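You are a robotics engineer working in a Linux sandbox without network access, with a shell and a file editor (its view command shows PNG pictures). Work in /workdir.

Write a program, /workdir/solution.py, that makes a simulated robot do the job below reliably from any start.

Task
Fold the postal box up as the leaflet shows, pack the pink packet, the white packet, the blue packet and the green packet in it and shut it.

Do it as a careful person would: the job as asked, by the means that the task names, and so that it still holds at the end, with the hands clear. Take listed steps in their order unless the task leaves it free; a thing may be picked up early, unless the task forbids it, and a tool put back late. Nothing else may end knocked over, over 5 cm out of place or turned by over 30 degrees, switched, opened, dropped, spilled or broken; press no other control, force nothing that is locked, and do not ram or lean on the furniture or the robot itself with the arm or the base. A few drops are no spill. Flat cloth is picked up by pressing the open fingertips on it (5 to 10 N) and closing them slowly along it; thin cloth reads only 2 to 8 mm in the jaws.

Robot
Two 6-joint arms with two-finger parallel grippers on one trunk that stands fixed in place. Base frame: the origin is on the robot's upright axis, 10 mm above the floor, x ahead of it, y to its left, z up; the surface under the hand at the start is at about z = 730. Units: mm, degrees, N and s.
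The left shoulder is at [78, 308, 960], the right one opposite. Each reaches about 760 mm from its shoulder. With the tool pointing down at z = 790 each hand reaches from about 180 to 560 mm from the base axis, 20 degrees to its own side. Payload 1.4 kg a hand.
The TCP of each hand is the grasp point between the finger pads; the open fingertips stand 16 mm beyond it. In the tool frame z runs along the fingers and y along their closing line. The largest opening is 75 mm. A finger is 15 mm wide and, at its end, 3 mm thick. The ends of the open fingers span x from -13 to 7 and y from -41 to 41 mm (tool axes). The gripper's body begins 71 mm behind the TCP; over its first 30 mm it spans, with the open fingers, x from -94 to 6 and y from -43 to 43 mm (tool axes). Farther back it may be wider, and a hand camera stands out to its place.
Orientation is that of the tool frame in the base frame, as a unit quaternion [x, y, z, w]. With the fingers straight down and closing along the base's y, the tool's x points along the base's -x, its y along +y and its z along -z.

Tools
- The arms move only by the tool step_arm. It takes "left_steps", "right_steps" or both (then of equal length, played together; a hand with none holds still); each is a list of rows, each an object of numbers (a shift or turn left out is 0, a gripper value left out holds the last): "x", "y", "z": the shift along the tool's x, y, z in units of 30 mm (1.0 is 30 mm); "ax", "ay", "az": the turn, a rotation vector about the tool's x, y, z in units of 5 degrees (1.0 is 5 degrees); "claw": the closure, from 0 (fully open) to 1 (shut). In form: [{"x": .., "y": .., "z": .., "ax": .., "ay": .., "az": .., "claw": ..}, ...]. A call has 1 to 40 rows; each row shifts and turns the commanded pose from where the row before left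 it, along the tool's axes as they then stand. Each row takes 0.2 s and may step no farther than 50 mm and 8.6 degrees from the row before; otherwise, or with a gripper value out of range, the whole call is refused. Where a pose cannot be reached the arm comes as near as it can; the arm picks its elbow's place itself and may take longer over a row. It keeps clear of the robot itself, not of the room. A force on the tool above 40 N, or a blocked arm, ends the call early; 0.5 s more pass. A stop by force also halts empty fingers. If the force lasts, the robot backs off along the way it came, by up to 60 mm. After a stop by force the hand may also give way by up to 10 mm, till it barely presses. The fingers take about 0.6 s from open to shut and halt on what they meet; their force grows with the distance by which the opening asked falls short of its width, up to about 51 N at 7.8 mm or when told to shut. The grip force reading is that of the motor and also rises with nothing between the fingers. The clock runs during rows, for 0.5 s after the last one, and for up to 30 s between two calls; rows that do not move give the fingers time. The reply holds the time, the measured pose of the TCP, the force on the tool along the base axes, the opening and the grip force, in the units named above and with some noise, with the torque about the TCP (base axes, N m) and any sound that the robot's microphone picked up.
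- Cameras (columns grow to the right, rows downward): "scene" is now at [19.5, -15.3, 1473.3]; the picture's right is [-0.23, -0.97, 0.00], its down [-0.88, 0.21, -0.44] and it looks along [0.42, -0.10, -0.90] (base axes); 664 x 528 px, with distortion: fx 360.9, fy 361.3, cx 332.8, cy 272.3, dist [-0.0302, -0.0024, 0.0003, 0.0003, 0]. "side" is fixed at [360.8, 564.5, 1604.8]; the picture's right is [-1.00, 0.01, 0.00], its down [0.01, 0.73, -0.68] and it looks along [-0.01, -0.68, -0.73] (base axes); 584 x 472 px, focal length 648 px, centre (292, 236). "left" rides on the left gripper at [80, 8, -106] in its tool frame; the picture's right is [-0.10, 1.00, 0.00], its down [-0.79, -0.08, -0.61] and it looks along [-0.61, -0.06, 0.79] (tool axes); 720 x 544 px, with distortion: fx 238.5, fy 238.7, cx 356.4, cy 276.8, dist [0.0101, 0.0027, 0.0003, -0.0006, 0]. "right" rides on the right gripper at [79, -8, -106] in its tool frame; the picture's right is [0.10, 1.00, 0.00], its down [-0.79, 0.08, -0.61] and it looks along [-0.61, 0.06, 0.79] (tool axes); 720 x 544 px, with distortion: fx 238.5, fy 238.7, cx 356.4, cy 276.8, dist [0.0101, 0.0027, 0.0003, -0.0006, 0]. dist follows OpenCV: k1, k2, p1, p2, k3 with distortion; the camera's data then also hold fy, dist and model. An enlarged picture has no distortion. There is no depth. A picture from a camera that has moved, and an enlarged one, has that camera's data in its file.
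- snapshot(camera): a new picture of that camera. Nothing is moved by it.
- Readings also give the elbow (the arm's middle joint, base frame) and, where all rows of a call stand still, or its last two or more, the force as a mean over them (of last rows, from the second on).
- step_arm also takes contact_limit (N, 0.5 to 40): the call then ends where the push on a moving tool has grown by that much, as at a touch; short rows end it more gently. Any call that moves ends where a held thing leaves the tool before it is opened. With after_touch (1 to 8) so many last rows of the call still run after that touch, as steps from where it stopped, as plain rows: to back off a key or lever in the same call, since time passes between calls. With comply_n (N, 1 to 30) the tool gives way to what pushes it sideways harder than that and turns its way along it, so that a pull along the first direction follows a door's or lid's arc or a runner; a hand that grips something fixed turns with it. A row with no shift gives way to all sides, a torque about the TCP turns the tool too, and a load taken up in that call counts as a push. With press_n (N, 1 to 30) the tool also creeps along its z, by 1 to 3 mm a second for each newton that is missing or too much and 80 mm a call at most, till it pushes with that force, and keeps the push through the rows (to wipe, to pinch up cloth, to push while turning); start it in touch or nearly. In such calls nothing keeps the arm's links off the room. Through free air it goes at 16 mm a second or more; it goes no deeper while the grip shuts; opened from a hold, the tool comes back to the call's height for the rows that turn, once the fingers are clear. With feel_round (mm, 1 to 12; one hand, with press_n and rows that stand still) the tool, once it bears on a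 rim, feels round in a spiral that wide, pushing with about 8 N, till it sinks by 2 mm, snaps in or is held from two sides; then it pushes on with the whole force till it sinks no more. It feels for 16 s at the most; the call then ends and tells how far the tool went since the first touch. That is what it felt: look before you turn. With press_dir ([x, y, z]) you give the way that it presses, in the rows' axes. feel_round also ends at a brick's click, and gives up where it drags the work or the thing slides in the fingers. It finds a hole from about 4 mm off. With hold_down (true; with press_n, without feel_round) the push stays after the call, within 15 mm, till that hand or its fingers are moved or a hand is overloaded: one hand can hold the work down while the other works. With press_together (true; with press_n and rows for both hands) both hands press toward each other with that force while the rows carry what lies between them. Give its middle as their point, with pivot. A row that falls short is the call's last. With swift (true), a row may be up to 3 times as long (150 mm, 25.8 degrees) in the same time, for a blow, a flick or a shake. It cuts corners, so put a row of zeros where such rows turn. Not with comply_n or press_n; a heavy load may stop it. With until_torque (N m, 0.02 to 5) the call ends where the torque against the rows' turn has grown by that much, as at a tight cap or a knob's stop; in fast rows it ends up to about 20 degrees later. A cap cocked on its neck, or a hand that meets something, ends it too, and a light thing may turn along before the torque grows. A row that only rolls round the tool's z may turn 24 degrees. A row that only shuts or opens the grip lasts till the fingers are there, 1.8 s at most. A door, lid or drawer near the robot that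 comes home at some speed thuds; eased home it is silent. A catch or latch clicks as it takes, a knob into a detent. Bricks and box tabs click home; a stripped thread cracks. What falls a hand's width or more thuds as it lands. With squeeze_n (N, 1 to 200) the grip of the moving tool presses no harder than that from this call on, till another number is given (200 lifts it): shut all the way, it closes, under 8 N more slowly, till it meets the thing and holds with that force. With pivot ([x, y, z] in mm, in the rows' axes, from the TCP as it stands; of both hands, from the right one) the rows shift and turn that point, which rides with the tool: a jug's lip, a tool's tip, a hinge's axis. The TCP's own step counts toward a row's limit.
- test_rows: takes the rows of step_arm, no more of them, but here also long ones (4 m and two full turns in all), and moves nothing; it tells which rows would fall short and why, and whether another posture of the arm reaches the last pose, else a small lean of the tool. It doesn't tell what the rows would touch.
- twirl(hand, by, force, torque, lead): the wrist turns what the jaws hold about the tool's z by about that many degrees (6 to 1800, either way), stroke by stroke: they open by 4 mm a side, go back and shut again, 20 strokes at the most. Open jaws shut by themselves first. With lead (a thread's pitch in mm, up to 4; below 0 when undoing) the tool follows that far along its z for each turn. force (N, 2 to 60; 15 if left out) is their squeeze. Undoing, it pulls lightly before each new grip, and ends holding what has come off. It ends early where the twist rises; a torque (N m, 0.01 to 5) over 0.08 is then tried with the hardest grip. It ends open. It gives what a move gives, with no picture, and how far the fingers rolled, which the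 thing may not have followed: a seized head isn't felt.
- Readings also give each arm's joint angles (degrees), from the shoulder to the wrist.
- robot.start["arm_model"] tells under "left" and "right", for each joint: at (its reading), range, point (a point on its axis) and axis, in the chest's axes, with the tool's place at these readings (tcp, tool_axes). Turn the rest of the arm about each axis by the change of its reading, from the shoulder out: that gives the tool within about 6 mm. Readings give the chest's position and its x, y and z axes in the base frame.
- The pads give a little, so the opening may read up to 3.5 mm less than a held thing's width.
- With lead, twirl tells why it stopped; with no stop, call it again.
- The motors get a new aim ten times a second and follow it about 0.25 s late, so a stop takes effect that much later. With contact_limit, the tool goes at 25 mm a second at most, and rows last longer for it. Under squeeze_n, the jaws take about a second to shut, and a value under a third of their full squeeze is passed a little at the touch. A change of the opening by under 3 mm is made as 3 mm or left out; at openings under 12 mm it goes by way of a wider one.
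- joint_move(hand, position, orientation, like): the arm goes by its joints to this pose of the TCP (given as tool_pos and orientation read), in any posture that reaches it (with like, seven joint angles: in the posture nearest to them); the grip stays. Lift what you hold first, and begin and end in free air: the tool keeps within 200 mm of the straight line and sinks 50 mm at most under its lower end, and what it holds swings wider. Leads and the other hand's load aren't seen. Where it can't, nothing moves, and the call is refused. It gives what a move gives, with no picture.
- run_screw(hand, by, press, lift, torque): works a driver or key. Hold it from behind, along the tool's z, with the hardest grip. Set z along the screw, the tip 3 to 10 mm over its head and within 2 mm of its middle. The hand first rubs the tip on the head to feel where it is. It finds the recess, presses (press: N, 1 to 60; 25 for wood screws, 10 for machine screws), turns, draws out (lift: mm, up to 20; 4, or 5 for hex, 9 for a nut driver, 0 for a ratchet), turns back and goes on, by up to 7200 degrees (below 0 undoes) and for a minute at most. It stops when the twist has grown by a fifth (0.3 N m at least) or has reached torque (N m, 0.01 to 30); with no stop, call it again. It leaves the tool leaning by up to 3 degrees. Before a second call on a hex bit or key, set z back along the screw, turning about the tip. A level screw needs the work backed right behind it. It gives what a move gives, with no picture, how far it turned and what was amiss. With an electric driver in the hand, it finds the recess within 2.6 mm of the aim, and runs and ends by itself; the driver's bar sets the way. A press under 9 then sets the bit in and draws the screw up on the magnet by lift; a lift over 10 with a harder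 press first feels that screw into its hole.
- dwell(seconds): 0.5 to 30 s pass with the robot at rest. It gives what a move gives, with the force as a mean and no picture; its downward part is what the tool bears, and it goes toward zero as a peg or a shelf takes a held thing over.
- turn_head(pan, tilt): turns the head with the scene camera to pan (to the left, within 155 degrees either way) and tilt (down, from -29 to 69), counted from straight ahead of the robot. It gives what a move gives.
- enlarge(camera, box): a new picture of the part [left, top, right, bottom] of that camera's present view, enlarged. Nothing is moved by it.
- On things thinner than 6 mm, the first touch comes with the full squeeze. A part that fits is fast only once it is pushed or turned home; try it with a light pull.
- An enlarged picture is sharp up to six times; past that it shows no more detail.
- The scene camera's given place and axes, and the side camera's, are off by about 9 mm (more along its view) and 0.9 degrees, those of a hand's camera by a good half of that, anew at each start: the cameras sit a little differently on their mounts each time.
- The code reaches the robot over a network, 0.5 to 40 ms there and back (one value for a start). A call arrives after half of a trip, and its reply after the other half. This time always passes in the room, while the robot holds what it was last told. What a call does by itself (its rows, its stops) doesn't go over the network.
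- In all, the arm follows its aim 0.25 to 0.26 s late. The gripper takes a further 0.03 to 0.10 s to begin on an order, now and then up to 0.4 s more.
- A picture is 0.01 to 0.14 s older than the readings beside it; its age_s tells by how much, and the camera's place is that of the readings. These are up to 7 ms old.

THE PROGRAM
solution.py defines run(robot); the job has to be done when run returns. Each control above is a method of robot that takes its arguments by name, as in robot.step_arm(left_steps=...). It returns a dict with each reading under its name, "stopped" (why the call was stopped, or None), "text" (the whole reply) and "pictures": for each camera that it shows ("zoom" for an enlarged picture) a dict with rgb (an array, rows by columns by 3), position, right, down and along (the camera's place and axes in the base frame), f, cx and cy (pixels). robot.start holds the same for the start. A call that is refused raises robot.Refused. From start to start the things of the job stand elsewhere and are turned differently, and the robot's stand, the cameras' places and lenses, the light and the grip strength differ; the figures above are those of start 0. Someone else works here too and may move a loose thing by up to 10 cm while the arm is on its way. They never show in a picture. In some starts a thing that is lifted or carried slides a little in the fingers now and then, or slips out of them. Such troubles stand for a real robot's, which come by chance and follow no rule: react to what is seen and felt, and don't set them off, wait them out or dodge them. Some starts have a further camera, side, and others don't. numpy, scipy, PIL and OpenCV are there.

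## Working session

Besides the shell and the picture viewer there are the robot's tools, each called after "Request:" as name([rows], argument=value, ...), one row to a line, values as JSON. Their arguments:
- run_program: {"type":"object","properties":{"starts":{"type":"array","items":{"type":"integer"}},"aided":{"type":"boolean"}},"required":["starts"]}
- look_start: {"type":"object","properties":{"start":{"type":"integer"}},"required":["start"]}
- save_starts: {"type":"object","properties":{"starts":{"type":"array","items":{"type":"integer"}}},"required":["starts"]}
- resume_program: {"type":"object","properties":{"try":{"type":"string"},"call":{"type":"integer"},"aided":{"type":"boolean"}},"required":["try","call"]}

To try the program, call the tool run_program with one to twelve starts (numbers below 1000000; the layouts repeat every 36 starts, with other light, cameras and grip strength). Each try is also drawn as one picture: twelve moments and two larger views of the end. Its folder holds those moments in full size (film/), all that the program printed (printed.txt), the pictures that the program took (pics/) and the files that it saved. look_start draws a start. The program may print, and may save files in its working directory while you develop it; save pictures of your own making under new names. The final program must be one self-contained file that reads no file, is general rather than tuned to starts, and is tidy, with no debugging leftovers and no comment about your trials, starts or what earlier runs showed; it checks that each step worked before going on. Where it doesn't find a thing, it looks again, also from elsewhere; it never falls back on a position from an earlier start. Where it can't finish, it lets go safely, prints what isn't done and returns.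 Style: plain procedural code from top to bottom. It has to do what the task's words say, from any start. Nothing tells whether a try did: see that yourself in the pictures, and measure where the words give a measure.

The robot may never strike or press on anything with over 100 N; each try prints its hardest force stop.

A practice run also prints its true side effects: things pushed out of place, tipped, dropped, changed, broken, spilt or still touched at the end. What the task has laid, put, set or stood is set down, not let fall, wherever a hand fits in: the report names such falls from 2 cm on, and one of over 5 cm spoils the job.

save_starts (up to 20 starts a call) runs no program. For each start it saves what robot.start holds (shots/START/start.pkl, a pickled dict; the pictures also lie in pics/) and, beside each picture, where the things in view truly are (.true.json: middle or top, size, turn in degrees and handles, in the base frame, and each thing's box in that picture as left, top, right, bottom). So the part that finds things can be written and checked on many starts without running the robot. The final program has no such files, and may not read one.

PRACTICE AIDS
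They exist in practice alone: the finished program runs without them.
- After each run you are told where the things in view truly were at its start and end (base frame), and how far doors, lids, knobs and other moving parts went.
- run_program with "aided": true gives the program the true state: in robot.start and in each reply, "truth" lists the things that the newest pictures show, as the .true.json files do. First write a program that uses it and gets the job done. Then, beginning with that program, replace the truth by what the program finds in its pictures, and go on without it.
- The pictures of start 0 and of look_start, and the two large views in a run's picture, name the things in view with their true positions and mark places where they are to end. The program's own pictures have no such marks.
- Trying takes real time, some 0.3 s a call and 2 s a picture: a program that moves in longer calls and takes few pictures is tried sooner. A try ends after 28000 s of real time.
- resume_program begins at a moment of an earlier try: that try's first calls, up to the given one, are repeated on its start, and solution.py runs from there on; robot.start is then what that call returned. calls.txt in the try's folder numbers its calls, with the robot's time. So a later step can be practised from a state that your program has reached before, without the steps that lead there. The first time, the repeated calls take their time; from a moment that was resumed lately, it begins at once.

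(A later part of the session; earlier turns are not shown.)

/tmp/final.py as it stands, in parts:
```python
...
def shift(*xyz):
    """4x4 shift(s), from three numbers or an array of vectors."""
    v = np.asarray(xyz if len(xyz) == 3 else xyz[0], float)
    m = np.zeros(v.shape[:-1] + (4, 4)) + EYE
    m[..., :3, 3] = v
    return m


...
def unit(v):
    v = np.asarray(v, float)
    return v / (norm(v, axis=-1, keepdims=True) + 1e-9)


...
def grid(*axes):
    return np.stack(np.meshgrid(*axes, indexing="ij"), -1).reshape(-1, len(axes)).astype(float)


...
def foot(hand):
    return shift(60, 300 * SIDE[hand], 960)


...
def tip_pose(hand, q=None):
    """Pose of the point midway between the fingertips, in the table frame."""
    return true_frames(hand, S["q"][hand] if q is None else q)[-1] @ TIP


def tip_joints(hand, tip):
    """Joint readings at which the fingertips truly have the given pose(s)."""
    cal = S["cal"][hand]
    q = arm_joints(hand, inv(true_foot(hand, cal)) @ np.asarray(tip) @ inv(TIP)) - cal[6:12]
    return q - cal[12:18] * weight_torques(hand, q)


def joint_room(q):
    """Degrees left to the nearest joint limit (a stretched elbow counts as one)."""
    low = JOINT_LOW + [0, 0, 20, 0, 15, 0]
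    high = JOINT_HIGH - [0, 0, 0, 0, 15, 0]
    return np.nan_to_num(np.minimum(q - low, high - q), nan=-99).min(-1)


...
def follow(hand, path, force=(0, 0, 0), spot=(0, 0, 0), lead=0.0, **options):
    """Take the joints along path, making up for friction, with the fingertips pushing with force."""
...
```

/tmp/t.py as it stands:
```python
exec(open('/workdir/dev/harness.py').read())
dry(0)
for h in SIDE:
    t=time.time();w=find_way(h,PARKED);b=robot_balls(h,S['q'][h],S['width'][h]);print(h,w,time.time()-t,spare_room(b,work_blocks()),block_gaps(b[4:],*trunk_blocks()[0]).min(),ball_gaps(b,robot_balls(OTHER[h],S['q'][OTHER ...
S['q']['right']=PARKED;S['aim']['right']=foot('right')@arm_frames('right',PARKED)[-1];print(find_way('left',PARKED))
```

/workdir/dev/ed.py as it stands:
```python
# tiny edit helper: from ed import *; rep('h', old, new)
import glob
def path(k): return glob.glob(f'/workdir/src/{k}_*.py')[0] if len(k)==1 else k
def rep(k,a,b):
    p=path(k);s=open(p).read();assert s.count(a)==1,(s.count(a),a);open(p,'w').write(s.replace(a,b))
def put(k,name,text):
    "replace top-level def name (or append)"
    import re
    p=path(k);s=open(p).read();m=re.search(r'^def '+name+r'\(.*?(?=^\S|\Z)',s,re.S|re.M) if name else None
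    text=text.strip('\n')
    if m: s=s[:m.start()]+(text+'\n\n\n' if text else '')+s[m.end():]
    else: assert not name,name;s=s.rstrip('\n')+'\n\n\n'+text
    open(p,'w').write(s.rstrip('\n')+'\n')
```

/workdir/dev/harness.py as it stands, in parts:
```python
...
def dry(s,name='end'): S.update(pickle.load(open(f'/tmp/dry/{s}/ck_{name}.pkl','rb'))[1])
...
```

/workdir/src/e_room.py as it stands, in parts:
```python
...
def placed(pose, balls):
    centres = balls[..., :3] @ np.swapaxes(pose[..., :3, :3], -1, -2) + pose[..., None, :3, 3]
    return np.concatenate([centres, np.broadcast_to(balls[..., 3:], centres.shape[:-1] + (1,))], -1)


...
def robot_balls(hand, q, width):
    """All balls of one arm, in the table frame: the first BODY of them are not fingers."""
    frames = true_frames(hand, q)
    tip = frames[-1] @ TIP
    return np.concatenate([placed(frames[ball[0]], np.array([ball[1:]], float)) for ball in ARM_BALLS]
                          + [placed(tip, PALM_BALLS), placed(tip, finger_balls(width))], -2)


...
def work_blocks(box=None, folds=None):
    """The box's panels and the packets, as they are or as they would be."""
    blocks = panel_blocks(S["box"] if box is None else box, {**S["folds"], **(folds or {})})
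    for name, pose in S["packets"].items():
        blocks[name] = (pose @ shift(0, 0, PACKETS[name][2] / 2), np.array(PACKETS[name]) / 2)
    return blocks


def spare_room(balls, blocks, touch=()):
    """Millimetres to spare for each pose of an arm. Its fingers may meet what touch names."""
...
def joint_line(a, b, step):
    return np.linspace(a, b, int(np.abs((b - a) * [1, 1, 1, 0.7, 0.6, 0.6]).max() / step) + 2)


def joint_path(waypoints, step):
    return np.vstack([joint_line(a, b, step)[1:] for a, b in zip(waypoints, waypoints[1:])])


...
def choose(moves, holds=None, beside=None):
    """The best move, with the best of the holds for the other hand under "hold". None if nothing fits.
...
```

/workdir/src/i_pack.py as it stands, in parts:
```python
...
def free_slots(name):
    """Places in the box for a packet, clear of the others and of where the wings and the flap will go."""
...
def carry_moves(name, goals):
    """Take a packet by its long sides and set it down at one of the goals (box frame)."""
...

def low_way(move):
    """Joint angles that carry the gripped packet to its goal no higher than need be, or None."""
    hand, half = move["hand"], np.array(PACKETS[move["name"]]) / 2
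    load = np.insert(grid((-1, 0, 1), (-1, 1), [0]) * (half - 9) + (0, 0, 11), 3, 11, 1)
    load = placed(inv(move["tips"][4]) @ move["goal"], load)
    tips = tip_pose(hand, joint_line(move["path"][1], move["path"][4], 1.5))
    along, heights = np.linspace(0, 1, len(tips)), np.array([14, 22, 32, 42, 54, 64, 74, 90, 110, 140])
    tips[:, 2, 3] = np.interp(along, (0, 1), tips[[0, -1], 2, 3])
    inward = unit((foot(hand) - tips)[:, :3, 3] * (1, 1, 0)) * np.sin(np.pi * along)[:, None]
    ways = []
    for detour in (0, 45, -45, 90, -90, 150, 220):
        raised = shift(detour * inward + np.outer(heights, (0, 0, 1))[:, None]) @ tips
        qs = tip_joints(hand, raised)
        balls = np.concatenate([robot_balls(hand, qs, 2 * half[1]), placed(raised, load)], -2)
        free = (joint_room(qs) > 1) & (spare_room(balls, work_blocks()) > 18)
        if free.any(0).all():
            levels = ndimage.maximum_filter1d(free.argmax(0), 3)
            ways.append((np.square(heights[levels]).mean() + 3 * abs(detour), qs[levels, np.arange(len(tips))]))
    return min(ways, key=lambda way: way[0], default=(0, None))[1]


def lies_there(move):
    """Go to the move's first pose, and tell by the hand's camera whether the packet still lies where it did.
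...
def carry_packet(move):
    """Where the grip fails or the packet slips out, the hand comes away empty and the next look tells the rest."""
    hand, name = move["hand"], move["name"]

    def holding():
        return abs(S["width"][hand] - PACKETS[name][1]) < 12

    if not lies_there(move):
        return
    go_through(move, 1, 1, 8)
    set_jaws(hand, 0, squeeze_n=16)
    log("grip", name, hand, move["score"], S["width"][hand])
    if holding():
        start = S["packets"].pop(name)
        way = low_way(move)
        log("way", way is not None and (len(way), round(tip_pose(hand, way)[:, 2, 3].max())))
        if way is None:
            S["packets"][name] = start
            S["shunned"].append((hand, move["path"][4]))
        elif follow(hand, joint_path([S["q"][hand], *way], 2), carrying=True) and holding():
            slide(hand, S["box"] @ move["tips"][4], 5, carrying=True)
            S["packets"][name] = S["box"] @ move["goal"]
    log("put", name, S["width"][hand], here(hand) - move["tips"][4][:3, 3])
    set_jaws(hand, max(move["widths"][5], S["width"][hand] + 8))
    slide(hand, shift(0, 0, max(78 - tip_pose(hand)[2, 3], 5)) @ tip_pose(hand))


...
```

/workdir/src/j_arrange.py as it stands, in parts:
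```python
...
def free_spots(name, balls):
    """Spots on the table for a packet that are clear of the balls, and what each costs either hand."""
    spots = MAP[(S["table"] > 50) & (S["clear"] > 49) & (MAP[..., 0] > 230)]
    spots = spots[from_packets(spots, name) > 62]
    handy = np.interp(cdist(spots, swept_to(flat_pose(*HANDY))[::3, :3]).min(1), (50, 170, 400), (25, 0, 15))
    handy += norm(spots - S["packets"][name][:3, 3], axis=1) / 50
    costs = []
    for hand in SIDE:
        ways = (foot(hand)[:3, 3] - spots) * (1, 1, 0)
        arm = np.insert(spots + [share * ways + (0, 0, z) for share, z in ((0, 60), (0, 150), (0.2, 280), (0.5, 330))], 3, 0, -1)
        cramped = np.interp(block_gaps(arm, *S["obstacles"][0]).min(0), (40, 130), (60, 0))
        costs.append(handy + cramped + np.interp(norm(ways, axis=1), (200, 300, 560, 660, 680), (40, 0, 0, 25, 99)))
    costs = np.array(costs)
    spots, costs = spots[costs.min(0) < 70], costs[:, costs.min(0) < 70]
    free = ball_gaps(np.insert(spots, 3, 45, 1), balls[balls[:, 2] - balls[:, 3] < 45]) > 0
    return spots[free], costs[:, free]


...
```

```bash
cd /workdir/dev; cat > e_.py <<'EOF'
from ed import *
rep('i','np.array([14, 22, 32, 42, 54, 64, 74, 90, 110, 140])','np.array([14, 24, 40, 54, 64, 76, 95, 125, 160, 195, 230, 270])')
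rep('i','np.sin(np.pi * along)[:, None]','np.interp(along, (0, 0.3, 0.6, 1), (0, 1, 1, 0))[:, None]')
rep('i','(0, 45, -45, 90, -90, 150, 220)','(0, 45, -45, 90, -90, 135, 180, 240)')
rep('j','(50, 170, 400), (25, 0, 15))','(50, 170, 400), (20, -5, 10))')
EOF
python3 e_.py; cat > q_.py <<'EOF'
from t_pk import *
for s in (4,8):
    dry(s,'s8');name='white';m=choose(carry_moves(name,free_slots(name)));hand=m['hand'];S['packets'].pop(name);t=time.time()
    w=low_way(m);print(time.time()-t,tip_pose(hand,w)[:,2,3].round().astype(int).tolist())
EOF
python3 q_.py; cd ..; time dev/dryall 8 4; grep -h " way " /tmp/dry/{8,4}/o.txt | tr '\n' ' '
```

```text
1.0220379829406738 [17, 17, 16, 16, 16, 67, 67, 67, 67, 57, 43, 16, 16, 16, 16, 16, 16, 16, 16, 16, 16, 78, 97, 128, 128, 163, 198, 198, 198, 198, 198, 198, 198, 198, 198, 198, 163, 163, 163, 163, 98, 98, 78, 79, 66, 66, 66, 66, 67, 67, 56, 16]
0.9978048801422119 [16, 16, 16, 16, 16, 16, 16, 128, 128, 128, 128, 98, 98, 66, 42, 42, 42, 42, 56, 78, 97, 127, 127, 198, 198, 198, 198, 198, 198, 198, 198, 197, 197, 197, 197, 197, 198, 198, 162, 127, 127, 127, 97, 97, 97, 78, 78, 66, 66, 66, 66, 66, 66, 66, 66, 56, 16]
4 83 s place 7 tow 5 aside 2 draw 2 low push9 lead20 lift31 | ok ['12']
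8 264 s place 9 tow 7 aside 18 draw 1 low push12 push18 push31 | ok ['12']
[309] way (57, 139) [353] way (53, 28) [395] way (24, 16) [427] way False [434] way False [441] way False [448] way False [455] way False [462] way False [469] way False [476] way False [483] way False [490] way False [529] way (26, 131) [618] way False [625] way False [632] way False [638] way (58, 78) [898] way (20, 69) [907] way (57, 198) [931] way (41, 77) [941] way (36, 77) [132] way (56, 81) [143] way (57, 59) [756] way (19, 70) [765] way (52, 198) [776] way (60, 199) [822] way (30, 69) 
real	4m24.840s
user	5m29.221s
sys	0m16.167s
```

```bash
cd /workdir/dev; grep "aside\|place\|draw" /tmp/dry/8/o.txt | cut -c1-100 | awk 'NR<9 || NR>15' | head -22
```

```text
[257] place [370. -50.  84.] -3.5 70 overhang 28.3
[305] place [ 410. -190.   42.] 4.1 70 overhang -130.4
[305] aside white [ 549. -143.  -55.] right [ 250.  -670.   -62.8] 15
[349] place [ 490. -170.   36.] 23.0 70 overhang -171.2
[349] aside green [615. -47. -60.] left [460.   90.  -27.7] -4
[391] place [ 390. -210.   36.] 38.5 14 overhang -128.1
[391] aside blue [ 385.   14. -159.] left [360.  30. -42.] 38
[423] place [370. -90.  72.] 19.1 70 overhang -14.1
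[472] aside blue [360.  30. -42.] right [ 310.  -750.   -60.9] -29
[479] aside green [460.   90.  -27.7] right [ 310.  -750.   -60.9] -42
[486] aside blue [360.  30. -42.] right [ 310.  -750.   -60.9] -39
[525] place [ 430. -110.   48.] -5.1 70 overhang -84.9
[525] aside green [460.   90.  -27.7] right [ 640.  -140.    15.4] -7
[614] place [430. -30.  78.] 37.0 20 overhang -10.0
[614] aside blue [360.  30. -42.] right [ 320. -750.  -60.] 14
[621] aside blue [360.  30. -42.] right [ 320. -750.  -60.] 5
[628] aside blue [360.  30. -42.] right [ 320. -750.  -60.] -4
[635] aside blue [360.  30. -42.] left [630.  10. -27.] -5
[863] place [ 430. -130.   60.] 3.9 70 overhang -89.4
[914] place [ 430. -130.   60.] -103.0 70 overhang -89.4
[914] draw blue 61.7 [630.  10. -27.] [591.7  29.5  11. ]
```

```bash
cd /workdir/dev; cat > e_.py <<'EOF'
from ed import *
put('i','low_way','''
def low_way(move):
    """Joint angles that carry the gripped packet to its goal, round things rather than over them, or None."""
    hand, half = move["hand"], np.array(PACKETS[move["name"]]) / 2
    load = placed(inv(move["tips"][4]) @ move["goal"], np.insert(grid((-1, 0, 1), (-1, 1), [0]) * (half - 9) + (0, 0, 11), 3, 11, 1))
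    tips = tip_pose(hand, joint_line(move["path"][1], move["path"][4], 1.5))
    tips[:, 2, 3] = np.linspace(*tips[[0, -1], 2, 3], len(tips))
    detours, heights = np.arange(-100, 251, 25), np.array([14, 24, 40, 54, 64, 76, 95, 125, 160, 195, 240])
    inward = unit((foot(hand) - tips)[:, :3, 3] * (1, 1, 0))
    poses = np.array([shift(detour * inward + np.outer(heights, (0, 0, 1))[:, None]) @ tips for detour in detours])
    qs = tip_joints(hand, poses)
    spare = np.array([spare_room(np.concatenate([robot_balls(hand, q, 2 * half[1]), placed(pose, load)], -2), work_blocks())
                      for q, pose in zip(qs, poses)])
    free = (joint_room(qs) > 1) & (spare > 18)
    levels = free.argmax(1)
    ways = [(np.inf if detour else 0, []) for detour in detours]
    for costs in np.where(free.any(1), heights[levels] ** 2, np.inf).T + 5 * np.abs(detours):
        ways = [min((total + cost, way + [j]) for total, way in ways[max(j - 1, 0):j + 2]) for j, cost in enumerate(costs)]
    total, way = ways[list(detours).index(0)]
    steps = np.arange(len(way))
    return qs[way, ndimage.maximum_filter1d(levels[way, steps], 3), steps] if total < np.inf else None
''')
rep('i','''        elif follow(hand, joint_path([S["q"][hand], *way], 2)''','''        elif follow(hand, joint_path([S["q"][hand], *way[joint_room(way) > 0]], 2)''')
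EOF
python3 e_.py; python3 q_.py; cd ..; time dev/dryall 8 2; grep -h " way " /tmp/dry/{8,2}/o.txt | tr '\n' ' '
```

```text
1.586242914199829 [17, 17, 17, 16, 16, 16, 16, 16, 16, 16, 16, 16, 16, 16, 16, 16, 16, 16, 16, 16, 16, 16, 97, 128, 128, 127, 127, 127, 198, 198, 198, 198, 198, 198, 163, 128, 128, 98, 98, 79, 67, 67, 57, 57, 57, 57, 26, 26, 16, 16, 16, 16]
1.6070175170898438 [16, 16, 16, 16, 16, 16, 16, 26, 42, 42, 42, 42, 42, 42, 26, 26, 26, 42, 56, 78, 98, 128, 198, 198, 198, 198, 198, 163, 163, 163, 163, 163, 163, 163, 128, 128, 98, 98, 98, 67, 57, 57, 67, 67, 67, 67, 56, 56, 56, 26, 16, 16, 16, 16, 16, 16, 16]
                                              ~~~~~^^^^^^^^^^^^^^^^^^^^^^^^^^^^^^^^^^^^
                                              ~~~~~^^^^^^^^^^^^^^^^^^^^^^^^^^^^^^^^^^^^
    carry_packet(arrange(lambda: choose(carry_moves(name, free_slots(name))), 5, name))
    carry_packet(arrange(lambda: choose(carry_moves(name, free_slots(name))), 5, name))
    job(Fake());o=open('o.txt').read().split('\n')
    job(Fake());o=open('o.txt').read().split('\n')
    log("way", way is not None and (len(way), round(tip_pose(hand, way)[:, 2, 3].max())))
    log("way", way is not None and (len(way), round(tip_pose(hand, way)[:, 2, 3].max())))
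    ~~~^^^^^^^^
    ~~~^^^^^^^^
    ~~~~~~~~~~~~^^^^^^^^^^^^^^^^^^^^^^^^^^^^^^^^^^^^^^^^^^^^^^^^^^^^^^^^^^^^^^^^^^^^^^^
    ~~~~~~~~~~~~^^^^^^^^^^^^^^^^^^^^^^^^^^^^^^^^^^^^^^^^^^^^^^^^^^^^^^^^^^^^^^^^^^^^^^^
  File "/workdir/dev/dry.py", line 43, in <module>
  File "/workdir/dev/dry.py", line 43, in <module>
  File "/workdir/src/i_pack.py", line 101, in carry_packet
  File "/workdir/src/i_pack.py", line 101, in carry_packet
  File "/workdir/src/k_job.py", line 153, in pack
  File "/workdir/src/k_job.py", line 153, in pack
  File "<string>", line 165, in job
  File "<string>", line 165, in job
Traceback (most recent call last):
Traceback (most recent call last):
ValueError: cannot convert float NaN to integer
ValueError: cannot convert float NaN to integer
[309] way (57, 109) [352] way (53, 28) [394] way (24, 16) [426] way (65, 208) [439] way (56, 30) [603] way (22, 38) [805] way (16, 69) [341] way (31, 54) [384] way (35, 19) [450] way (25, 20) 
real	3m6.765s
user	5m8.481s
sys	0m19.239s
```

```bash
cd /workdir/dev; cat > e_.py <<'EOF'
from ed import *
rep('i','''    return qs[way, ndimage.maximum_filter1d(levels[way, steps], 3), steps] if total < np.inf else None
''','''    path = qs[way, ndimage.maximum_filter1d(levels[way, steps], 3), steps]
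    return path[joint_room(path) > 0] if total < np.inf else None
''')
rep('i','*way[joint_room(way) > 0]]','*way]')
EOF
python3 e_.py; python3 q_.py | cut -c1-50
```

```text
1.650738000869751 [17, 17, 17, 16, 16, 16, 16, 16,
1.9472250938415527 [16, 16, 16, 16, 16, 16, 16, 26
```

Request:
run_program(starts=[110,112,114,116,117,121,122,135], aided=true)

```text
start 110: the program ran to its end; ended at 2580 s after 1261 calls; force stops 0; side effects: none; picture: runs/108_start110/film.png
truly, at the start (base frame, mm): postal box middle [347.0, -154.0, 734.0], turned 125.0 degrees; packet middle [621.0, -57.0, 746.0], turned 31.0 degrees; postal box inside top [346.0, -155.0, 736.0], turned 125.0 degrees; packet middle [583.0, 131.0, 742.0], turned 118.0 degrees; packet middle [474.0, 100.0, 743.0], turned 55.0 degrees; packet middle [536.0, 34.0, 747.0], turned -24.0 degrees; postal box right side middle [272.0, -47.0, 734.0], turned to 0.0 degrees (shut 90.0, open 0.0); postal box back wall middle [253.0, -221.0, 734.0], turned to -0.0 degrees (shut 90.0, open 0.0); postal box right back ear middle [178.0, -114.0, 734.0], turned to 0.0 degrees (shut 90.0, open 0.0); postal box front wall middle [442.0, -87.0, 734.0], turned to -0.0 degrees (shut 90.0, open 0.0); postal box right front ear middle [368.0, 21.0, 734.0], turned to -0.0 degrees (shut 90.0, open 0.0); postal box wall top middle [464.0, -71.0, 734.0], turned to -0.0 degrees (shut 90.0, open 0.0); postal box left side middle [423.0, -261.0, 734.0], turned to 0.0 degrees (shut 90.0, open 0.0); postal box inner wall middle [486.0, -56.0, 734.0], turned to 0.0 degrees (shut 90.0, open 0.0); postal box left back ear middle [329.0, -327.0, 734.0], turned to 0.0 degrees (shut 90.0, open 0.0);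 postal box lid middle [163.0, -284.0, 734.0], turned to 0.0 degrees (shut 90.0, open 0.0)
truly, at the end (base frame, mm): postal box middle [462.0, -6.0, 734.0], turned 171.0 degrees; packet middle [426.0, 26.0, 749.0], turned -11.0 degrees; postal box inside top [462.0, -8.0, 736.0], turned 171.0 degrees; packet middle [412.0, -26.0, 745.0], turned 153.0 degrees; packet middle [514.0, 9.0, 746.0], turned -11.0 degrees; packet middle [501.0, -44.0, 750.0], turned 9.0 degrees; postal box lid flap middle [444.0, -120.0, 929.0], turned to 58.8 degrees (shut 90.0, open 0.0)
truly, parts that move: postal box right side turns from 90 (shut) to 0 (open) degrees: 0 at the start, 0 to 137.6 on the way, 88.5 at the end; postal box back wall turns from 90 (shut) to 0 (open) degrees: -0 at the start, -0.2 to 32.4 on the way, 15.2 at the end; postal box right back ear turns from 90 (shut) to 0 (open) degrees: 0 at the start, -6.4 to 172 on the way, 103.7 at the end; postal box front wall turns from 90 (shut) to 0 (open) degrees: -0 at the start, -7.8 to 93.4 on the way, 89.5 at the end; postal box right front ear turns from 90 (shut) to 0 (open) degrees: -0 at the start, -6.4 to 145 on the way, 89.9 at the end; postal box wall top turns from 90 (shut) to 0 (open) degrees: -0 at the start, -3.2 to 100.5 on the way, 79.4 at the end; postal box left side turns from 90 (shut) to 0 (open) degrees: 0 at the start, 0 to 138.8 on the way, 88.5 at the end; postal box inner wall turns from 90 (shut) to 0 (open) degrees: 0 at the start, -0.1 to 109.8 on the way, 99.6 at the end

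start 112: the program ran to its end; ended at 2461 s after 1194 calls; force stops 0; side effects: none; picture: runs/108_start112/film.png
truly, at the start (base frame, mm): postal box middle [329.0, -224.0, 735.0], turned 128.0 degrees; packet middle [633.0, 78.0, 747.0], turned -13.0 degrees; postal box inside top [327.0, -225.0, 737.0], turned 128.0 degrees; packet middle [530.0, -27.0, 743.0], turned -97.0 degrees; packet middle [600.0, -155.0, 744.0], turned 167.0 degrees; packet middle [720.0, -71.0, 748.0], turned 6.0 degrees; postal box right front ear middle [342.0, -49.0, 735.0], turned to -0.0 degrees (shut 90.0, open 0.0); postal box right side middle [249.0, -121.0, 735.0], turned to 0.0 degrees (shut 90.0, open 0.0); postal box back wall middle [237.0, -295.0, 735.0], turned to -0.0 degrees (shut 90.0, open 0.0); postal box right back ear middle [158.0, -191.0, 735.0], turned to 0.0 degrees (shut 90.0, open 0.0); postal box front wall middle [420.0, -153.0, 735.0], turned to -0.0 degrees (shut 90.0, open 0.0); postal box wall top middle [442.0, -137.0, 735.0], turned to -0.0 degrees (shut 90.0, open 0.0); postal box inner wall middle [463.0, -120.0, 735.0], turned to 0.0 degrees (shut 90.0, open 0.0); postal box left side middle [409.0, -327.0, 735.0], turned to 0.0 degrees (shut 90.0, open 0.0); postal box left back ear middle [317.0, -398.0, 735.0], turned to 0.0 degrees (shut 90.0, open 0.0); postal box lid middle [150.0, -363.0, 735.0], turned to 0.0 degrees (shut 90.0, open 0.0)
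truly, at the end (base frame, mm): postal box middle [440.0, -112.0, 735.0], turned 160.0 degrees; packet middle [418.0, -77.0, 750.0], turned -26.0 degrees; postal box inside top [439.0, -113.0, 737.0], turned 160.0 degrees; packet middle [384.0, -146.0, 746.0], turned 161.0 degrees; packet middle [465.0, -175.0, 747.0], turned 163.0 degrees; packet middle [490.0, -121.0, 751.0], turned -19.0 degrees; postal box leaflet middle [604.0, -489.0, 866.0], turned -148.0 degrees; postal box back wall middle [408.0, -199.0, 759.0], turned to 87.5 degrees (shut 90.0, open 0.0); postal box right back ear middle [335.0, -168.0, 759.0], turned to 89.4 degrees (shut 90.0, open 0.0)
truly, parts that move: postal box right front ear turns from 90 (shut) to 0 (open) degrees: -0 at the start, -8.3 to 140.4 on the way, 89.6 at the end; postal box right side turns from 90 (shut) to 0 (open) degrees: 0 at the start, 0 to 138.5 on the way, 90 at the end; postal box back wall turns from 90 (shut) to 0 (open) degrees: -0 at the start, -0.3 to 90.5 on the way, 87.5 at the end; postal box right back ear turns from 90 (shut) to 0 (open) degrees: 0 at the start, -8.3 to 152.5 on the way, 89.4 at the end; postal box front wall turns from 90 (shut) to 0 (open) degrees: -0 at the start, -2.9 to 94.2 on the way, 89.5 at the end; postal box wall top turns from 90 (shut) to 0 (open) degrees: -0 at the start, -0.1 to 99.6 on the way, 79.5 at the end; postal box inner wall turns from 90 (shut) to 0 (open) degrees: 0 at the start, 0 to 109.6 on the way, 99.5 at the end; postal box left side turns from 90 (shut) to 0 (open) degrees: 0 at the start, 0 to 137.7 on the way, 89.6 at the end

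start 114: the program ran to its end; ended at 1263 s after 622 calls; force stops 0; side effects: none; picture: runs/108_start114/film.png
truly, at the start (base frame, mm): postal box middle [334.0, -33.0, 741.0], turned 138.0 degrees; packet middle [469.0, 264.0, 752.0], turned -15.0 degrees; postal box inside top [332.0, -34.0, 742.0], turned 138.0 degrees; packet middle [389.0, 200.0, 749.0], turned -23.0 degrees; packet middle [624.0, 167.0, 750.0], turned -82.0 degrees; packet middle [547.0, 107.0, 753.0], turned -123.0 degrees; postal box back wall middle [256.0, -118.0, 741.0], turned to -0.0 degrees (shut 90.0, open 0.0); postal box right back ear middle [160.0, -30.0, 741.0], turned to 0.0 degrees (shut 90.0, open 0.0); postal box right side middle [237.0, 55.0, 741.0], turned to 0.0 degrees (shut 90.0, open 0.0); postal box right front ear middle [316.0, 142.0, 741.0], turned to -0.0 degrees (shut 90.0, open 0.0); postal box lid middle [181.0, -200.0, 741.0], turned to 0.0 degrees (shut 90.0, open 0.0); postal box left back ear middle [352.0, -206.0, 741.0], turned to 0.0 degrees (shut 90.0, open 0.0); postal box left side middle [430.0, -121.0, 741.0], turned to 0.0 degrees (shut 90.0, open 0.0); postal box front wall middle [412.0, 53.0, 741.0], turned to -0.0 degrees (shut 90.0, open 0.0); postal box right lid wing middle [90.0, -121.0, 741.0], turned to 0.0 degrees (shut 90.0, open 0.0); postal box wall top middle [430.0, 73.0, 741.0], turned to -0.0 degrees (shut 90.0, open 0.0)
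truly, at the end (base frame, mm): postal box middle [401.0, -143.0, 741.0], turned 145.0 degrees; packet middle [469.0, 264.0, 752.0], turned -15.0 degrees; postal box inside top [400.0, -144.0, 742.0], turned 145.0 degrees; packet middle [517.0, 368.0, 749.0], turned 9.0 degrees; packet middle [624.0, 167.0, 750.0], turned -82.0 degrees; packet middle [621.0, 340.0, 753.0], turned -176.0 degrees; postal box lid flap middle [211.0, -415.0, 741.0], turned to 0.0 degrees (shut 90.0, open 0.0); postal box left lid wing middle [368.0, -400.0, 741.0], turned to 0.1 degrees (shut 90.0, open 0.0); postal box lid middle [271.0, -328.0, 741.0], turned to 0.0 degrees (shut 90.0, open 0.0); plywood divider middle [45.0, -681.0, 798.0], turned -129.0 degrees; postal box right lid wing middle [170.0, -262.0, 741.0], turned to 0.1 degrees (shut 90.0, open 0.0); plywood divider middle [21.0, -710.0, 798.0], turned -129.0 degrees; postal box left back ear middle [414.0, -265.0, 765.0], turned to 80.6 degrees (shut 90.0, open 0.0); postal box back wall middle [335.0, -238.0, 741.0], turned to -0.0 degrees (shut 90.0, open 0.0); plywood divider middle [-3.0, -740.0, 798.0], turned -129.0 degrees; postal box right back ear middle [281.0, -173.0, 765.0], turned to 78.9 degrees (shut 90.0, open 0.0)
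truly, parts that move: postal box back wall turns from 90 (shut) to 0 (open) degrees: -0 at the start, -0.3 to 1.2 on the way, -0 at the end; postal box right back ear turns from 90 (shut) to 0 (open) degrees: 0 at the start, -8.5 to 148.4 on the way, 78.9 at the end; postal box right side turns from 90 (shut) to 0 (open) degrees: 0 at the start, 0 to 138.6 on the way, 88.7 at the end; postal box right front ear turns from 90 (shut) to 0 (open) degrees: -0 at the start, -8.5 to 147.9 on the way, 89.6 at the end; postal box lid turns from 90 (shut) to 0 (open) degrees: 0 at the start, -0.1 to 0.4 on the way, 0 at the end; postal box left back ear turns from 90 (shut) to 0 (open) degrees: 0 at the start, -6.9 to 151.2 on the way, 80.6 at the end; postal box left side turns from 90 (shut) to 0 (open) degrees: 0 at the start, 0 to 137.8 on the way, 88.7 at the end; postal box front wall turns from 90 (shut) to 0 (open) degrees: -0 at the start, -5.1 to 93.8 on the way, 89.5 at the end

start 116: the program ran to its end; ended at 3211 s after 1630 calls; force stops 2, the hardest at 52 N; side effects: none; picture: runs/108_start116/film.png
truly, at the start (base frame, mm): postal box middle [350.0, -239.0, 733.0], turned 123.0 degrees; packet middle [563.0, 90.0, 744.0], turned -38.0 degrees; postal box inside top [349.0, -240.0, 734.0], turned 123.0 degrees; packet middle [549.0, -143.0, 741.0], turned -55.0 degrees; packet middle [385.0, 14.0, 742.0], turned -159.0 degrees; packet middle [615.0, -47.0, 745.0], turned -60.0 degrees; postal box right side middle [278.0, -129.0, 733.0], turned to 0.0 degrees (shut 90.0, open 0.0); postal box right back ear middle [182.0, -193.0, 733.0], turned to 0.0 degrees (shut 90.0, open 0.0); postal box back wall middle [253.0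, -302.0, 733.0], turned to -0.0 degrees (shut 90.0, open 0.0); postal box right front ear middle [377.0, -65.0, 733.0], turned to -0.0 degrees (shut 90.0, open 0.0); postal box front wall middle [447.0, -175.0, 733.0], turned to -0.0 degrees (shut 90.0, open 0.0); postal box right lid wing middle [92.0, -263.0, 733.0], turned to 0.0 degrees (shut 90.0, open 0.0); postal box lid middle [161.0, -363.0, 733.0], turned to 0.0 degrees (shut 90.0, open 0.0); postal box wall top middle [470.0, -160.0, 733.0], turned to -0.0 degrees (shut 90.0, open 0.0); postal box left side middle [422.0, -348.0, 733.0], turned to 0.0 degrees (shut 90.0, open 0.0); postal box left back ear middle [325.0, -411.0, 733.0], turned to 0.0 degrees (shut 90.0, open 0.0)
truly, at the end (base frame, mm): postal box middle [447.0, 63.0, 733.0], turned 164.0 degrees; packet middle [481.0, 24.0, 747.0], turned -1.0 degrees; postal box inside top [446.0, 61.0, 734.0], turned 164.0 degrees; packet middle [402.0, 42.0, 744.0], turned -34.0 degrees; packet middle [408.0, 99.0, 745.0], turned 166.0 degrees; packet middle [498.0, 73.0, 748.0], turned -18.0 degrees; postal box leaflet middle [534.0, -478.0, 864.0], turned -146.0 degrees
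truly, parts that move: postal box right side turns from 90 (shut) to 0 (open) degrees: 0 at the start, 0 to 137.4 on the way, 88.5 at the end; postal box right back ear turns from 90 (shut) to 0 (open) degrees: 0 at the start, -6 to 172 on the way, 103.7 at the end; postal box back wall turns from 90 (shut) to 0 (open) degrees: -0 at the start, -0.4 to 33 on the way, 16.9 at the end; postal box right front ear turns from 90 (shut) to 0 (open) degrees: -0 at the start, -6 to 146.4 on the way, 89.9 at the end; postal box front wall turns from 90 (shut) to 0 (open) degrees: -0 at the start, -0.1 to 93.4 on the way, 89.6 at the end; postal box right lid wing turns from 90 (shut) to 0 (open) degrees: 0 at the start, 0 to 172 on the way, 91 at the end; postal box lid turns from 90 (shut) to 0 (open) degrees: 0 at the start, -0.1 to 126.9 on the way, 77.6 at the end; postal box wall top turns from 90 (shut) to 0 (open) degrees: -0 at the start, -0 to 89.1 on the way, 77.7 at the end

start 117: the program ran to its end; ended at 1828 s after 984 calls; force stops 0; side effects: none; picture: runs/108_start117/film.png
truly, at the start (base frame, mm): postal box middle [406.0, -64.0, 745.0], turned 131.0 degrees; packet middle [562.0, 372.0, 756.0], turned 66.0 degrees; postal box inside top [405.0, -65.0, 746.0], turned 131.0 degrees; packet middle [530.0, 161.0, 753.0], turned -115.0 degrees; packet middle [645.0, 309.0, 754.0], turned -176.0 degrees; packet middle [632.0, 150.0, 757.0], turned -120.0 degrees; postal box right back ear middle [234.0, -42.0, 745.0], turned to 0.0 degrees (shut 90.0, open 0.0); postal box back wall middle [319.0, -141.0, 745.0], turned to -0.0 degrees (shut 90.0, open 0.0); postal box right side middle [320.0, 34.0, 745.0], turned to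 0.0 degrees (shut 90.0, open 0.0); postal box right lid wing middle [154.0, -124.0, 745.0], turned to 0.0 degrees (shut 90.0, open 0.0); postal box lid middle [236.0, -213.0, 745.0], turned to 0.0 degrees (shut 90.0, open 0.0); postal box right front ear middle [409.0, 111.0, 745.0], turned to -0.0 degrees (shut 90.0, open 0.0); postal box left back ear middle [405.0, -238.0, 745.0], turned to 0.0 degrees (shut 90.0, open 0.0); postal box front wall middle [493.0, 12.0, 745.0], turned to -0.0 degrees (shut 90.0, open 0.0); postal box left side middle [492.0, -163.0, 745.0], turned to 0.0 degrees (shut 90.0, open 0.0); postal box left lid wing middle [313.0, -306.0, 745.0], turned to 0.0 degrees (shut 90.0, open 0.0)
truly, at the end (base frame, mm): postal box middle [437.0, 4.0, 745.0], turned 165.0 degrees; packet middle [562.0, 372.0, 756.0], turned 66.0 degrees; postal box inside top [437.0, 3.0, 747.0], turned 165.0 degrees; packet middle [479.0, 307.0, 753.0], turned 0.0 degrees; packet middle [645.0, 309.0, 754.0], turned -176.0 degrees; packet middle [632.0, 150.0, 757.0], turned -120.0 degrees; postal box lid flap middle [351.0, -317.0, 745.0], turned to 0.0 degrees (shut 90.0, open 0.0); plywood divider middle [145.0, -718.0, 802.0], turned -123.0 degrees; plywood divider middle [124.0, -750.0, 802.0], turned -123.0 degrees; postal box lid middle [378.0, -214.0, 745.0], turned to 0.0 degrees (shut 90.0, open 0.0); postal box right lid wing middle [261.0, -186.0, 745.0], turned to 0.1 degrees (shut 90.0, open 0.0); plywood divider middle [103.0, -782.0, 802.0], turned -123.0 degrees
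truly, parts that move: postal box right back ear turns from 90 (shut) to 0 (open) degrees: 0 at the start, -11 to 153 on the way, 79.8 at the end; postal box back wall turns from 90 (shut) to 0 (open) degrees: -0 at the start, -0.1 to 7.3 on the way, -0 at the end; postal box right side turns from 90 (shut) to 0 (open) degrees: 0 at the start, 0 to 139.8 on the way, 82.5 at the end; postal box right lid wing turns from 90 (shut) to 0 (open) degrees: 0 at the start, 0 to 0.1 on the way, 0.1 at the end; postal box lid turns from 90 (shut) to 0 (open) degrees: 0 at the start, -0.1 to 0 on the way, 0 at the end; postal box right front ear turns from 90 (shut) to 0 (open) degrees: -0 at the start, -11 to 140.6 on the way, 82.5 at the end; postal box left back ear turns from 90 (shut) to 0 (open) degrees: 0 at the start, -0.2 to 157.8 on the way, 82.8 at the end; postal box front wall turns from 90 (shut) to 0 (open) degrees: -0 at the start, -0.4 to 96.9 on the way, 55.6 at the end

start 121: the program ran to its end; ended at 2488 s after 1151 calls; force stops 2, the hardest at 40 N; side effects: none; picture: runs/108_start121/film.png
truly, at the start (base frame, mm): postal box middle [302.0, -118.0, 747.0], turned 142.0 degrees; packet middle [433.0, 180.0, 759.0], turned -145.0 degrees; postal box inside top [301.0, -119.0, 749.0], turned 142.0 degrees; packet middle [535.0, 95.0, 755.0], turned -155.0 degrees; packet middle [638.0, 7.0, 756.0], turned 125.0 degrees; packet middle [565.0, -122.0, 760.0], turned -13.0 degrees; postal box left side middle [405.0, -198.0, 747.0], turned to 0.0 degrees (shut 90.0, open 0.0); postal box right front ear middle [271.0, 55.0, 747.0], turned to -0.0 degrees (shut 90.0, open 0.0); postal box left back ear middle [334.0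, -289.0, 747.0], turned to 0.0 degrees (shut 90.0, open 0.0); postal box back wall middle [231.0, -209.0, 747.0], turned to -0.0 degrees (shut 90.0, open 0.0); postal box inner wall middle [406.0, 17.0, 747.0], turned to 0.0 degrees (shut 90.0, open 0.0); postal box wall top middle [390.0, -4.0, 747.0], turned to -0.0 degrees (shut 90.0, open 0.0); postal box front wall middle [373.0, -26.0, 747.0], turned to -0.0 degrees (shut 90.0, open 0.0); postal box left front ear middle [477.0, -105.0, 747.0], turned to -0.0 degrees (shut 90.0, open 0.0); postal box left lid wing middle [257.0, -373.0, 747.0], turned to 0.0 degrees (shut 90.0, open 0.0); postal box right side middle [199.0, -37.0, 747.0], turned to 0.0 degrees (shut 90.0, open 0.0)
truly, at the end (base frame, mm): postal box middle [407.0, -47.0, 747.0], turned 158.0 degrees; packet middle [374.0, -12.0, 762.0], turned 158.0 degrees; postal box inside top [407.0, -48.0, 749.0], turned 158.0 degrees; packet middle [454.0, -40.0, 758.0], turned 158.0 degrees; packet middle [431.0, -107.0, 759.0], turned 160.0 degrees; packet middle [350.0, -80.0, 763.0], turned -23.0 degrees; postal box leaflet middle [550.0, -390.0, 879.0], turned -139.0 degrees
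truly, parts that move: postal box left side turns from 90 (shut) to 0 (open) degrees: 0 at the start, 0 to 140.4 on the way, 89.2 at the end; postal box right front ear turns from 90 (shut) to 0 (open) degrees: -0 at the start, -6.4 to 139.2 on the way, 89.6 at the end; postal box left back ear turns from 90 (shut) to 0 (open) degrees: 0 at the start, -12.3 to 158.7 on the way, 89.6 at the end; postal box back wall turns from 90 (shut) to 0 (open) degrees: -0 at the start, -0.8 to 90.5 on the way, 89.7 at the end; postal box inner wall turns from 90 (shut) to 0 (open) degrees: 0 at the start, 0 to 108.9 on the way, 99.5 at the end; postal box wall top turns from 90 (shut) to 0 (open) degrees: -0 at the start, -0.3 to 97 on the way, 79.5 at the end; postal box front wall turns from 90 (shut) to 0 (open) degrees: -0 at the start, -8.2 to 90.7 on the way, 89.5 at the end; postal box left front ear turns from 90 (shut) to 0 (open) degrees: -0 at the start, -12.3 to 158.3 on the way, 89.6 at the end

start 122: the program ran to its end; ended at 2277 s after 1179 calls; force stops 0; side effects: none; picture: runs/108_start122/film.png
truly, at the start (base frame, mm): postal box middle [380.0, -173.0, 750.0], turned 145.0 degrees; packet middle [517.0, 187.0, 761.0], turned -162.0 degrees; postal box inside top [379.0, -174.0, 751.0], turned 145.0 degrees; packet middle [606.0, 260.0, 758.0], turned 172.0 degrees; packet middle [618.0, 116.0, 759.0], turned -74.0 degrees; packet middle [652.0, -1.0, 762.0], turned -48.0 degrees; postal box right side middle [273.0, -98.0, 750.0], turned to 0.0 degrees (shut 90.0, open 0.0); postal box right front ear middle [341.0, -2.0, 750.0], turned to -0.0 degrees (shut 90.0, open 0.0); postal box front wall middle [447.0, -78.0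, 750.0], turned to -0.0 degrees (shut 90.0, open 0.0); postal box wall top middle [463.0, -56.0, 750.0], turned to -0.0 degrees (shut 90.0, open 0.0); postal box right back ear middle [207.0, -192.0, 750.0], turned to 0.0 degrees (shut 90.0, open 0.0); postal box inner wall middle [478.0, -34.0, 750.0], turned to 0.0 degrees (shut 90.0, open 0.0); postal box back wall middle [313.0, -267.0, 750.0], turned to -0.0 degrees (shut 90.0, open 0.0); postal box left side middle [487.0, -248.0, 750.0], turned to 0.0 degrees (shut 90.0, open 0.0); postal box left front ear middle [554.0, -152.0, 750.0], turned to -0.0 degrees (shut 90.0, open 0.0); postal box right lid wing middle [149.0, -291.0, 750.0], turned to 0.0 degrees (shut 90.0, open 0.0)
truly, at the end (base frame, mm): postal box middle [431.0, 0.0, 750.0], turned 164.0 degrees; packet middle [482.0, 9.0, 764.0], turned 164.0 degrees; postal box inside top [431.0, -2.0, 751.0], turned 164.0 degrees; packet middle [394.0, 35.0, 761.0], turned 163.0 degrees; packet middle [378.0, -33.0, 762.0], turned 169.0 degrees; packet middle [462.0, -61.0, 765.0], turned -17.0 degrees; postal box leaflet middle [553.0, -446.0, 881.0], turned -134.0 degrees
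truly, parts that move: postal box right side turns from 90 (shut) to 0 (open) degrees: 0 at the start, 0 to 137.8 on the way, 89.5 at the end; postal box right front ear turns from 90 (shut) to 0 (open) degrees: -0 at the start, -6.8 to 143.8 on the way, 89.6 at the end; postal box front wall turns from 90 (shut) to 0 (open) degrees: -0 at the start, -0.1 to 95.4 on the way, 89.5 at the end; postal box wall top turns from 90 (shut) to 0 (open) degrees: -0 at the start, -0.1 to 95.6 on the way, 79.1 at the end; postal box right back ear turns from 90 (shut) to 0 (open) degrees: 0 at the start, -6.7 to 152 on the way, 89.4 at the end; postal box inner wall turns from 90 (shut) to 0 (open) degrees: 0 at the start, 0 to 110.4 on the way, 99.9 at the end; postal box back wall turns from 90 (shut) to 0 (open) degrees: -0 at the start, -0.2 to 90.5 on the way, 87.5 at the end; postal box left side turns from 90 (shut) to 0 (open) degrees: 0 at the start, 0 to 136.3 on the way, 89.4 at the end

start 135: the program ran to its end; ended at 938 s after 484 calls; force stops 1, the hardest at 40 N; side effects: none; picture: runs/108_start135/film.png
truly, at the start (base frame, mm): postal box middle [285.0, -223.0, 735.0], turned 147.0 degrees; packet middle [486.0, 28.0, 747.0], turned 55.0 degrees; postal box inside top [284.0, -224.0, 737.0], turned 147.0 degrees; packet middle [625.0, -200.0, 743.0], turned 106.0 degrees; packet middle [587.0, 90.0, 744.0], turned 25.0 degrees; packet middle [649.0, -70.0, 748.0], turned 41.0 degrees; postal box front wall middle [348.0, -125.0, 735.0], turned to -0.0 degrees (shut 90.0, open 0.0); postal box left side middle [395.0, -293.0, 735.0], turned to 0.0 degrees (shut 90.0, open 0.0); postal box wall top middle [363.0, -102.0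, 735.0], turned to -0.0 degrees (shut 90.0, open 0.0); postal box left front ear middle [459.0, -194.0, 735.0], turned to -0.0 degrees (shut 90.0, open 0.0); postal box back wall middle [223.0, -320.0, 735.0], turned to -0.0 degrees (shut 90.0, open 0.0); postal box inner wall middle [377.0, -80.0, 735.0], turned to 0.0 degrees (shut 90.0, open 0.0); postal box right side middle [175.0, -152.0, 735.0], turned to 0.0 degrees (shut 90.0, open 0.0); postal box left back ear middle [333.0, -390.0, 735.0], turned to 0.0 degrees (shut 90.0, open 0.0); postal box right front ear middle [239.0, -53.0, 735.0], turned to -0.0 degrees (shut 90.0, open 0.0); postal box right back ear middle [113.0, -249.0, 735.0], turned to 0.0 degrees (shut 90.0, open 0.0)
truly, at the end (base frame, mm): postal box middle [412.0, -186.0, 735.0], turned 131.0 degrees; packet middle [484.0, 103.0, 747.0], turned 44.0 degrees; postal box inside top [410.0, -187.0, 737.0], turned 131.0 degrees; packet middle [625.0, -200.0, 743.0], turned 106.0 degrees; packet middle [587.0, 90.0, 744.0], turned 25.0 degrees; packet middle [649.0, -70.0, 748.0], turned 41.0 degrees; postal box leaflet middle [422.0, -534.0, 866.0], turned -135.0 degrees; postal box left lid wing middle [317.0, -428.0, 735.0], turned to 0.0 degrees (shut 90.0, open 0.0); postal box lid flap middle [160.0, -403.0, 735.0], turned to 0.0 degrees (shut 90.0, open 0.0); postal box lid middle [240.0, -334.0, 735.0], turned to 0.0 degrees (shut 90.0, open 0.0); postal box left back ear middle [397.0, -346.0, 759.0], turned to -1.1 degrees (shut 90.0, open 0.0); postal box back wall middle [324.0, -262.0, 735.0], turned to -0.0 degrees (shut 90.0, open 0.0); postal box right lid wing middle [159.0, -245.0, 735.0], turned to 0.2 degrees (shut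 90.0, open 0.0); postal box right back ear middle [252.0, -178.0, 759.0], turned to -0.6 degrees (shut 90.0, open 0.0); postal box left side middle [484.0, -270.0, 759.0], turned to 80.4 degrees (shut 90.0, open 0.0)
truly, parts that move: postal box front wall turns from 90 (shut) to 0 (open) degrees: -0 at the start, -6.2 to 0.4 on the way, 0 at the end; postal box left side turns from 90 (shut) to 0 (open) degrees: 0 at the start, 0 to 136.9 on the way, 80.4 at the end; postal box wall top turns from 90 (shut) to 0 (open) degrees: -0 at the start, -0 to 1.7 on the way, 0.4 at the end; postal box left front ear turns from 90 (shut) to 0 (open) degrees: -0 at the start, -4.9 to 14.6 on the way, 1.2 at the end; postal box back wall turns from 90 (shut) to 0 (open) degrees: -0 at the start, -0.1 to 1.4 on the way, -0 at the end; postal box inner wall turns from 90 (shut) to 0 (open) degrees: 0 at the start, 0 to 3.2 on the way, 1.2 at the end; postal box right side turns from 90 (shut) to 0 (open) degrees: 0 at the start, 0 to 137.2 on the way, 81.3 at the end; postal box left back ear turns from 90 (shut) to 0 (open) degrees: 0 at the start, -4.9 to 0 on the way, -1.1 at the end
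```

```bash
cd /workdir; for d in runs/108*; do echo $d $(grep -c STOPPED $d/o.txt) $(grep "DONE\|GIVEUP" $d/o.txt | tail -2 | tr '\n' ' '); done
```

```text
runs/108_start110 5 [1088] DONE 11 pack the green packet 2029 [1261] GIVEUP the lid does not stay shut
runs/108_start112 6 [1134] DONE 11 pack the green packet 2056 [1194] DONE 12 shut the lid 2171
runs/108_start114 5 [622] DONE 5 roll the front wall over the ears 1234 [622] GIVEUP the arms find no room for the next step
runs/108_start116 24 [1430] DONE 11 pack the green packet 2751 [1630] GIVEUP the lid does not stay shut
runs/108_start117 29 [395] DONE 4 fold the right back ear in 703 [984] GIVEUP the front wall's tabs do not lock
runs/108_start121 6 [1089] DONE 11 pack the green packet 2205 [1151] DONE 12 shut the lid 2317
runs/108_start122 8 [1118] DONE 11 pack the green packet 2023 [1179] DONE 12 shut the lid 2126
runs/108_start135 1 [380] DONE 0 fold the sides up 552 [484] GIVEUP the left front ear does not stay in
```

```bash
cd /workdir; dev/s 108 110 1080; dev/s 108 116 1425; dev/s 108 114 560; dev/s 108 135 300; for s in 112 121 122; do tail -4 runs/108_start$s/o.txt | grep look; done
```

```text
108_start110 grip green left 34 41 way 24 77 put green 41 [0 0 2] <11@1088 2029s>
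 shutR41 back 0/6 lid 73/63 flap 63/57 RBE 93/139 RW 99/91 LBE 73/137 LW 109/92 ERR[1.5 1.9 4.8]@1119; shutR47 front 82/90 back 34/15 lid 59/77 flap 54/58 RBE 108/104 RW 99/91 LBE 88/104 LW 119/92 ERR[-7.2 -0.6 -0.7]@1166; shutR50 front 82/90 back 34/15 lid 59/77 flap 55/59 RBE 112/104 RW 97/91 LW 119/92 ERR[-7.3 -0.5 0.1]@1212; shutR50 front 82/90 back 34/15 lid 58/77 flap 55/59 RBE 109/104 RW 97/91 LBE 110/104 LW 119/92 ERR[-7.3 -1. -0.3]@1261; GIVEUP@1261 the lid does not stay shut
108_start116 put green 41 [-2 1 3] faint scene green 49 <11@1430 2751s>
 shutR42 back 27/17 lid 68/77 flap 50/55 RBE 81/103 RW 73/91 LBE 77/103 LW 111/90 ERR[-3.3 -0.7 -0.5]@1486; shutR48 back 28/17 lid 66/78 flap 49/55 RBE 81/104 RW 71/91 LBE 77/104 LW 112/90 ERR[-3.3 -1.2 -0.4]@1535; shutR48 back 27/17 lid 68/78 flap 47/57 RBE 81/104 RW 68/91 LBE 77/104 LW 112/90 ERR[-2.9 -2. 0.1]@1584; shutR47 back 27/17 lid 68/78 flap 46/57 RBE 80/104 RW 61/91 LBE 77/104 LW 112/90 ERR[-3.7 -1.2 -0.2]@1630; GIVEUP@1630 the lid does not stay shut
108_start114 seat 15 4 74 seat 15 3 76 seat 14 4 77 seat 13 3 79 front 90 inner 102; heard: click click rail [88 2 51] 80 front 90 inner 102/98; <5@622 1234s>
 place[398 -150 54] -104 GIVEUP@622 the arms find no room for the next step
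108_start135 RS 72; nipR54 RS 75; nipR54 RS 77; nipR52 RS 81; <0@380 552s>
 pushR31 LFE 1; pushR31 LFE 2; pushR31 LFE 1; pushR31 LFE 0; pushR31 LFE 2; pushR31 LFE 2; GIVEUP@484 the left front ear does not stay in
[1194] look [ 436. -106.   70.] err [-0.7  0.9  0.6] 0.86 1.00 back 89/88 lid 90/95 flap 83/85 RBE 82/89 RW 79/91 LBE 83/90
[1151] look [414. -51.  68.] err [-0.7 -0.7  0.2] 0.97 1.00 back 90/90 lid 88/91 flap 79/89 RBE 86/90 RW 105/90 LBE 85/90
[1179] look [436.   4.  74.] err [-1.4  0.2 -0.4] 0.93 1.00 back 89/88 lid 91/94 flap 55/86 RBE 85/89 RW 80/89 LBE 85/90
```

```bash
cd /workdir; dev/s 108 117 395 | cut -c1-1800; cat dev/t.py
```

```text
108_start117 RBE 80; <4@395 703s>
 LS 82; RS 81; liftL44 inner 13; pushL38 front 46 inner 20; leadL24 front 48 top 37/5 inner 18; front 33/49 top 28/5 RS 81; rollL41 front 56 top 37/17 inner 18/27 RFE 72/80 LFE 74/85; rollL39 seat 15 2 57 seat 14 2 59 seat 14 2 56 seat 13 2 59 front 52/56 top 59/33 inner 51/72 RFE 75/82 LFE 74/85; rollL32 seat 14 4 54 seat 14 4 59 seat 14 3 57 seat 14 3 59 front 53 top 58/34 inner 50/72 RFE 76/82 LFE 74/85; rollL35 seat 38 4 7 seat 16 5 48 seat 14 5 58 seat 14 5 59 front 52/56 top 59/33 inner 52/75 RFE 78/82 LFE 74/84; rollL39 seat 14 4 56 seat 14 4 59 seat 13 5 59 seat 14 4 59 front 52/56 top 59/33 inner 51/75 RFE 93/82 LFE 74/84; rollL39 seat 15 4 53 seat 14 4 60 seat 14 4 60 seat 13 4 60 front 52/56 top 59/34 inner 51/75 RFE 94/82 LFE 74/84; rollL41 seat 14 3 58 seat 14 3 60 seat 14 3 60 seat 15 3 55 front 52/56 top 59/34 inner 52/75 RFE 97/82 LFE 74/84; rollL44 seat 35 4 3 seat 31 3 8 seat 15 3 49 seat 13 3 58 front 52/56 top 59/31 inner 52/79 RFE 97/82 LFE 74/84; GIVEUP@984 the front walls tabs do not lock
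# python3 dev/t.py run ckrun ck hand folds a b
exec(open('/workdir/dev/harness.py').read())
r,cr,ck,h,names,a,b=sys.argv[1:8]
P=lambda s:tuple(s.split(',')) if ',' in s else s
load(P(cr),ck)
R=lambda v:' '.join(f'{x:.0f}' for x in v)
for n,c,k,x in readlog(P(r)):
    f=truefolds(x.get('truth') or []);v=[f.get(a.replace('_',' '),np.nan) for a in names.split(',')];bx=truebox(x.get('truth') or [])
    if int(a)<=n<=int(b) and h+'_steps' in k:
        take_readings(x);B=S['T']@flat_pose(*bx[0][:2],bx[1]) if bx else S['box'];T=inv(B)@tip_pose(h)
        print(n,R(v),*(['| w',x[h+'_width'],round(x[h+'_finger_force'])] if x[h+'_width']>.5 else []),'| F',R(S['box'][:3,:3].T@x[h+'_ft_force']),'| at',R(T[:3,3]),'z',R(T[:3,2]*57),'| box',R(flat_numbers(inv(S['box'])@B)),bx and bx[2],(x["stopped"] or '')[30:60])
```

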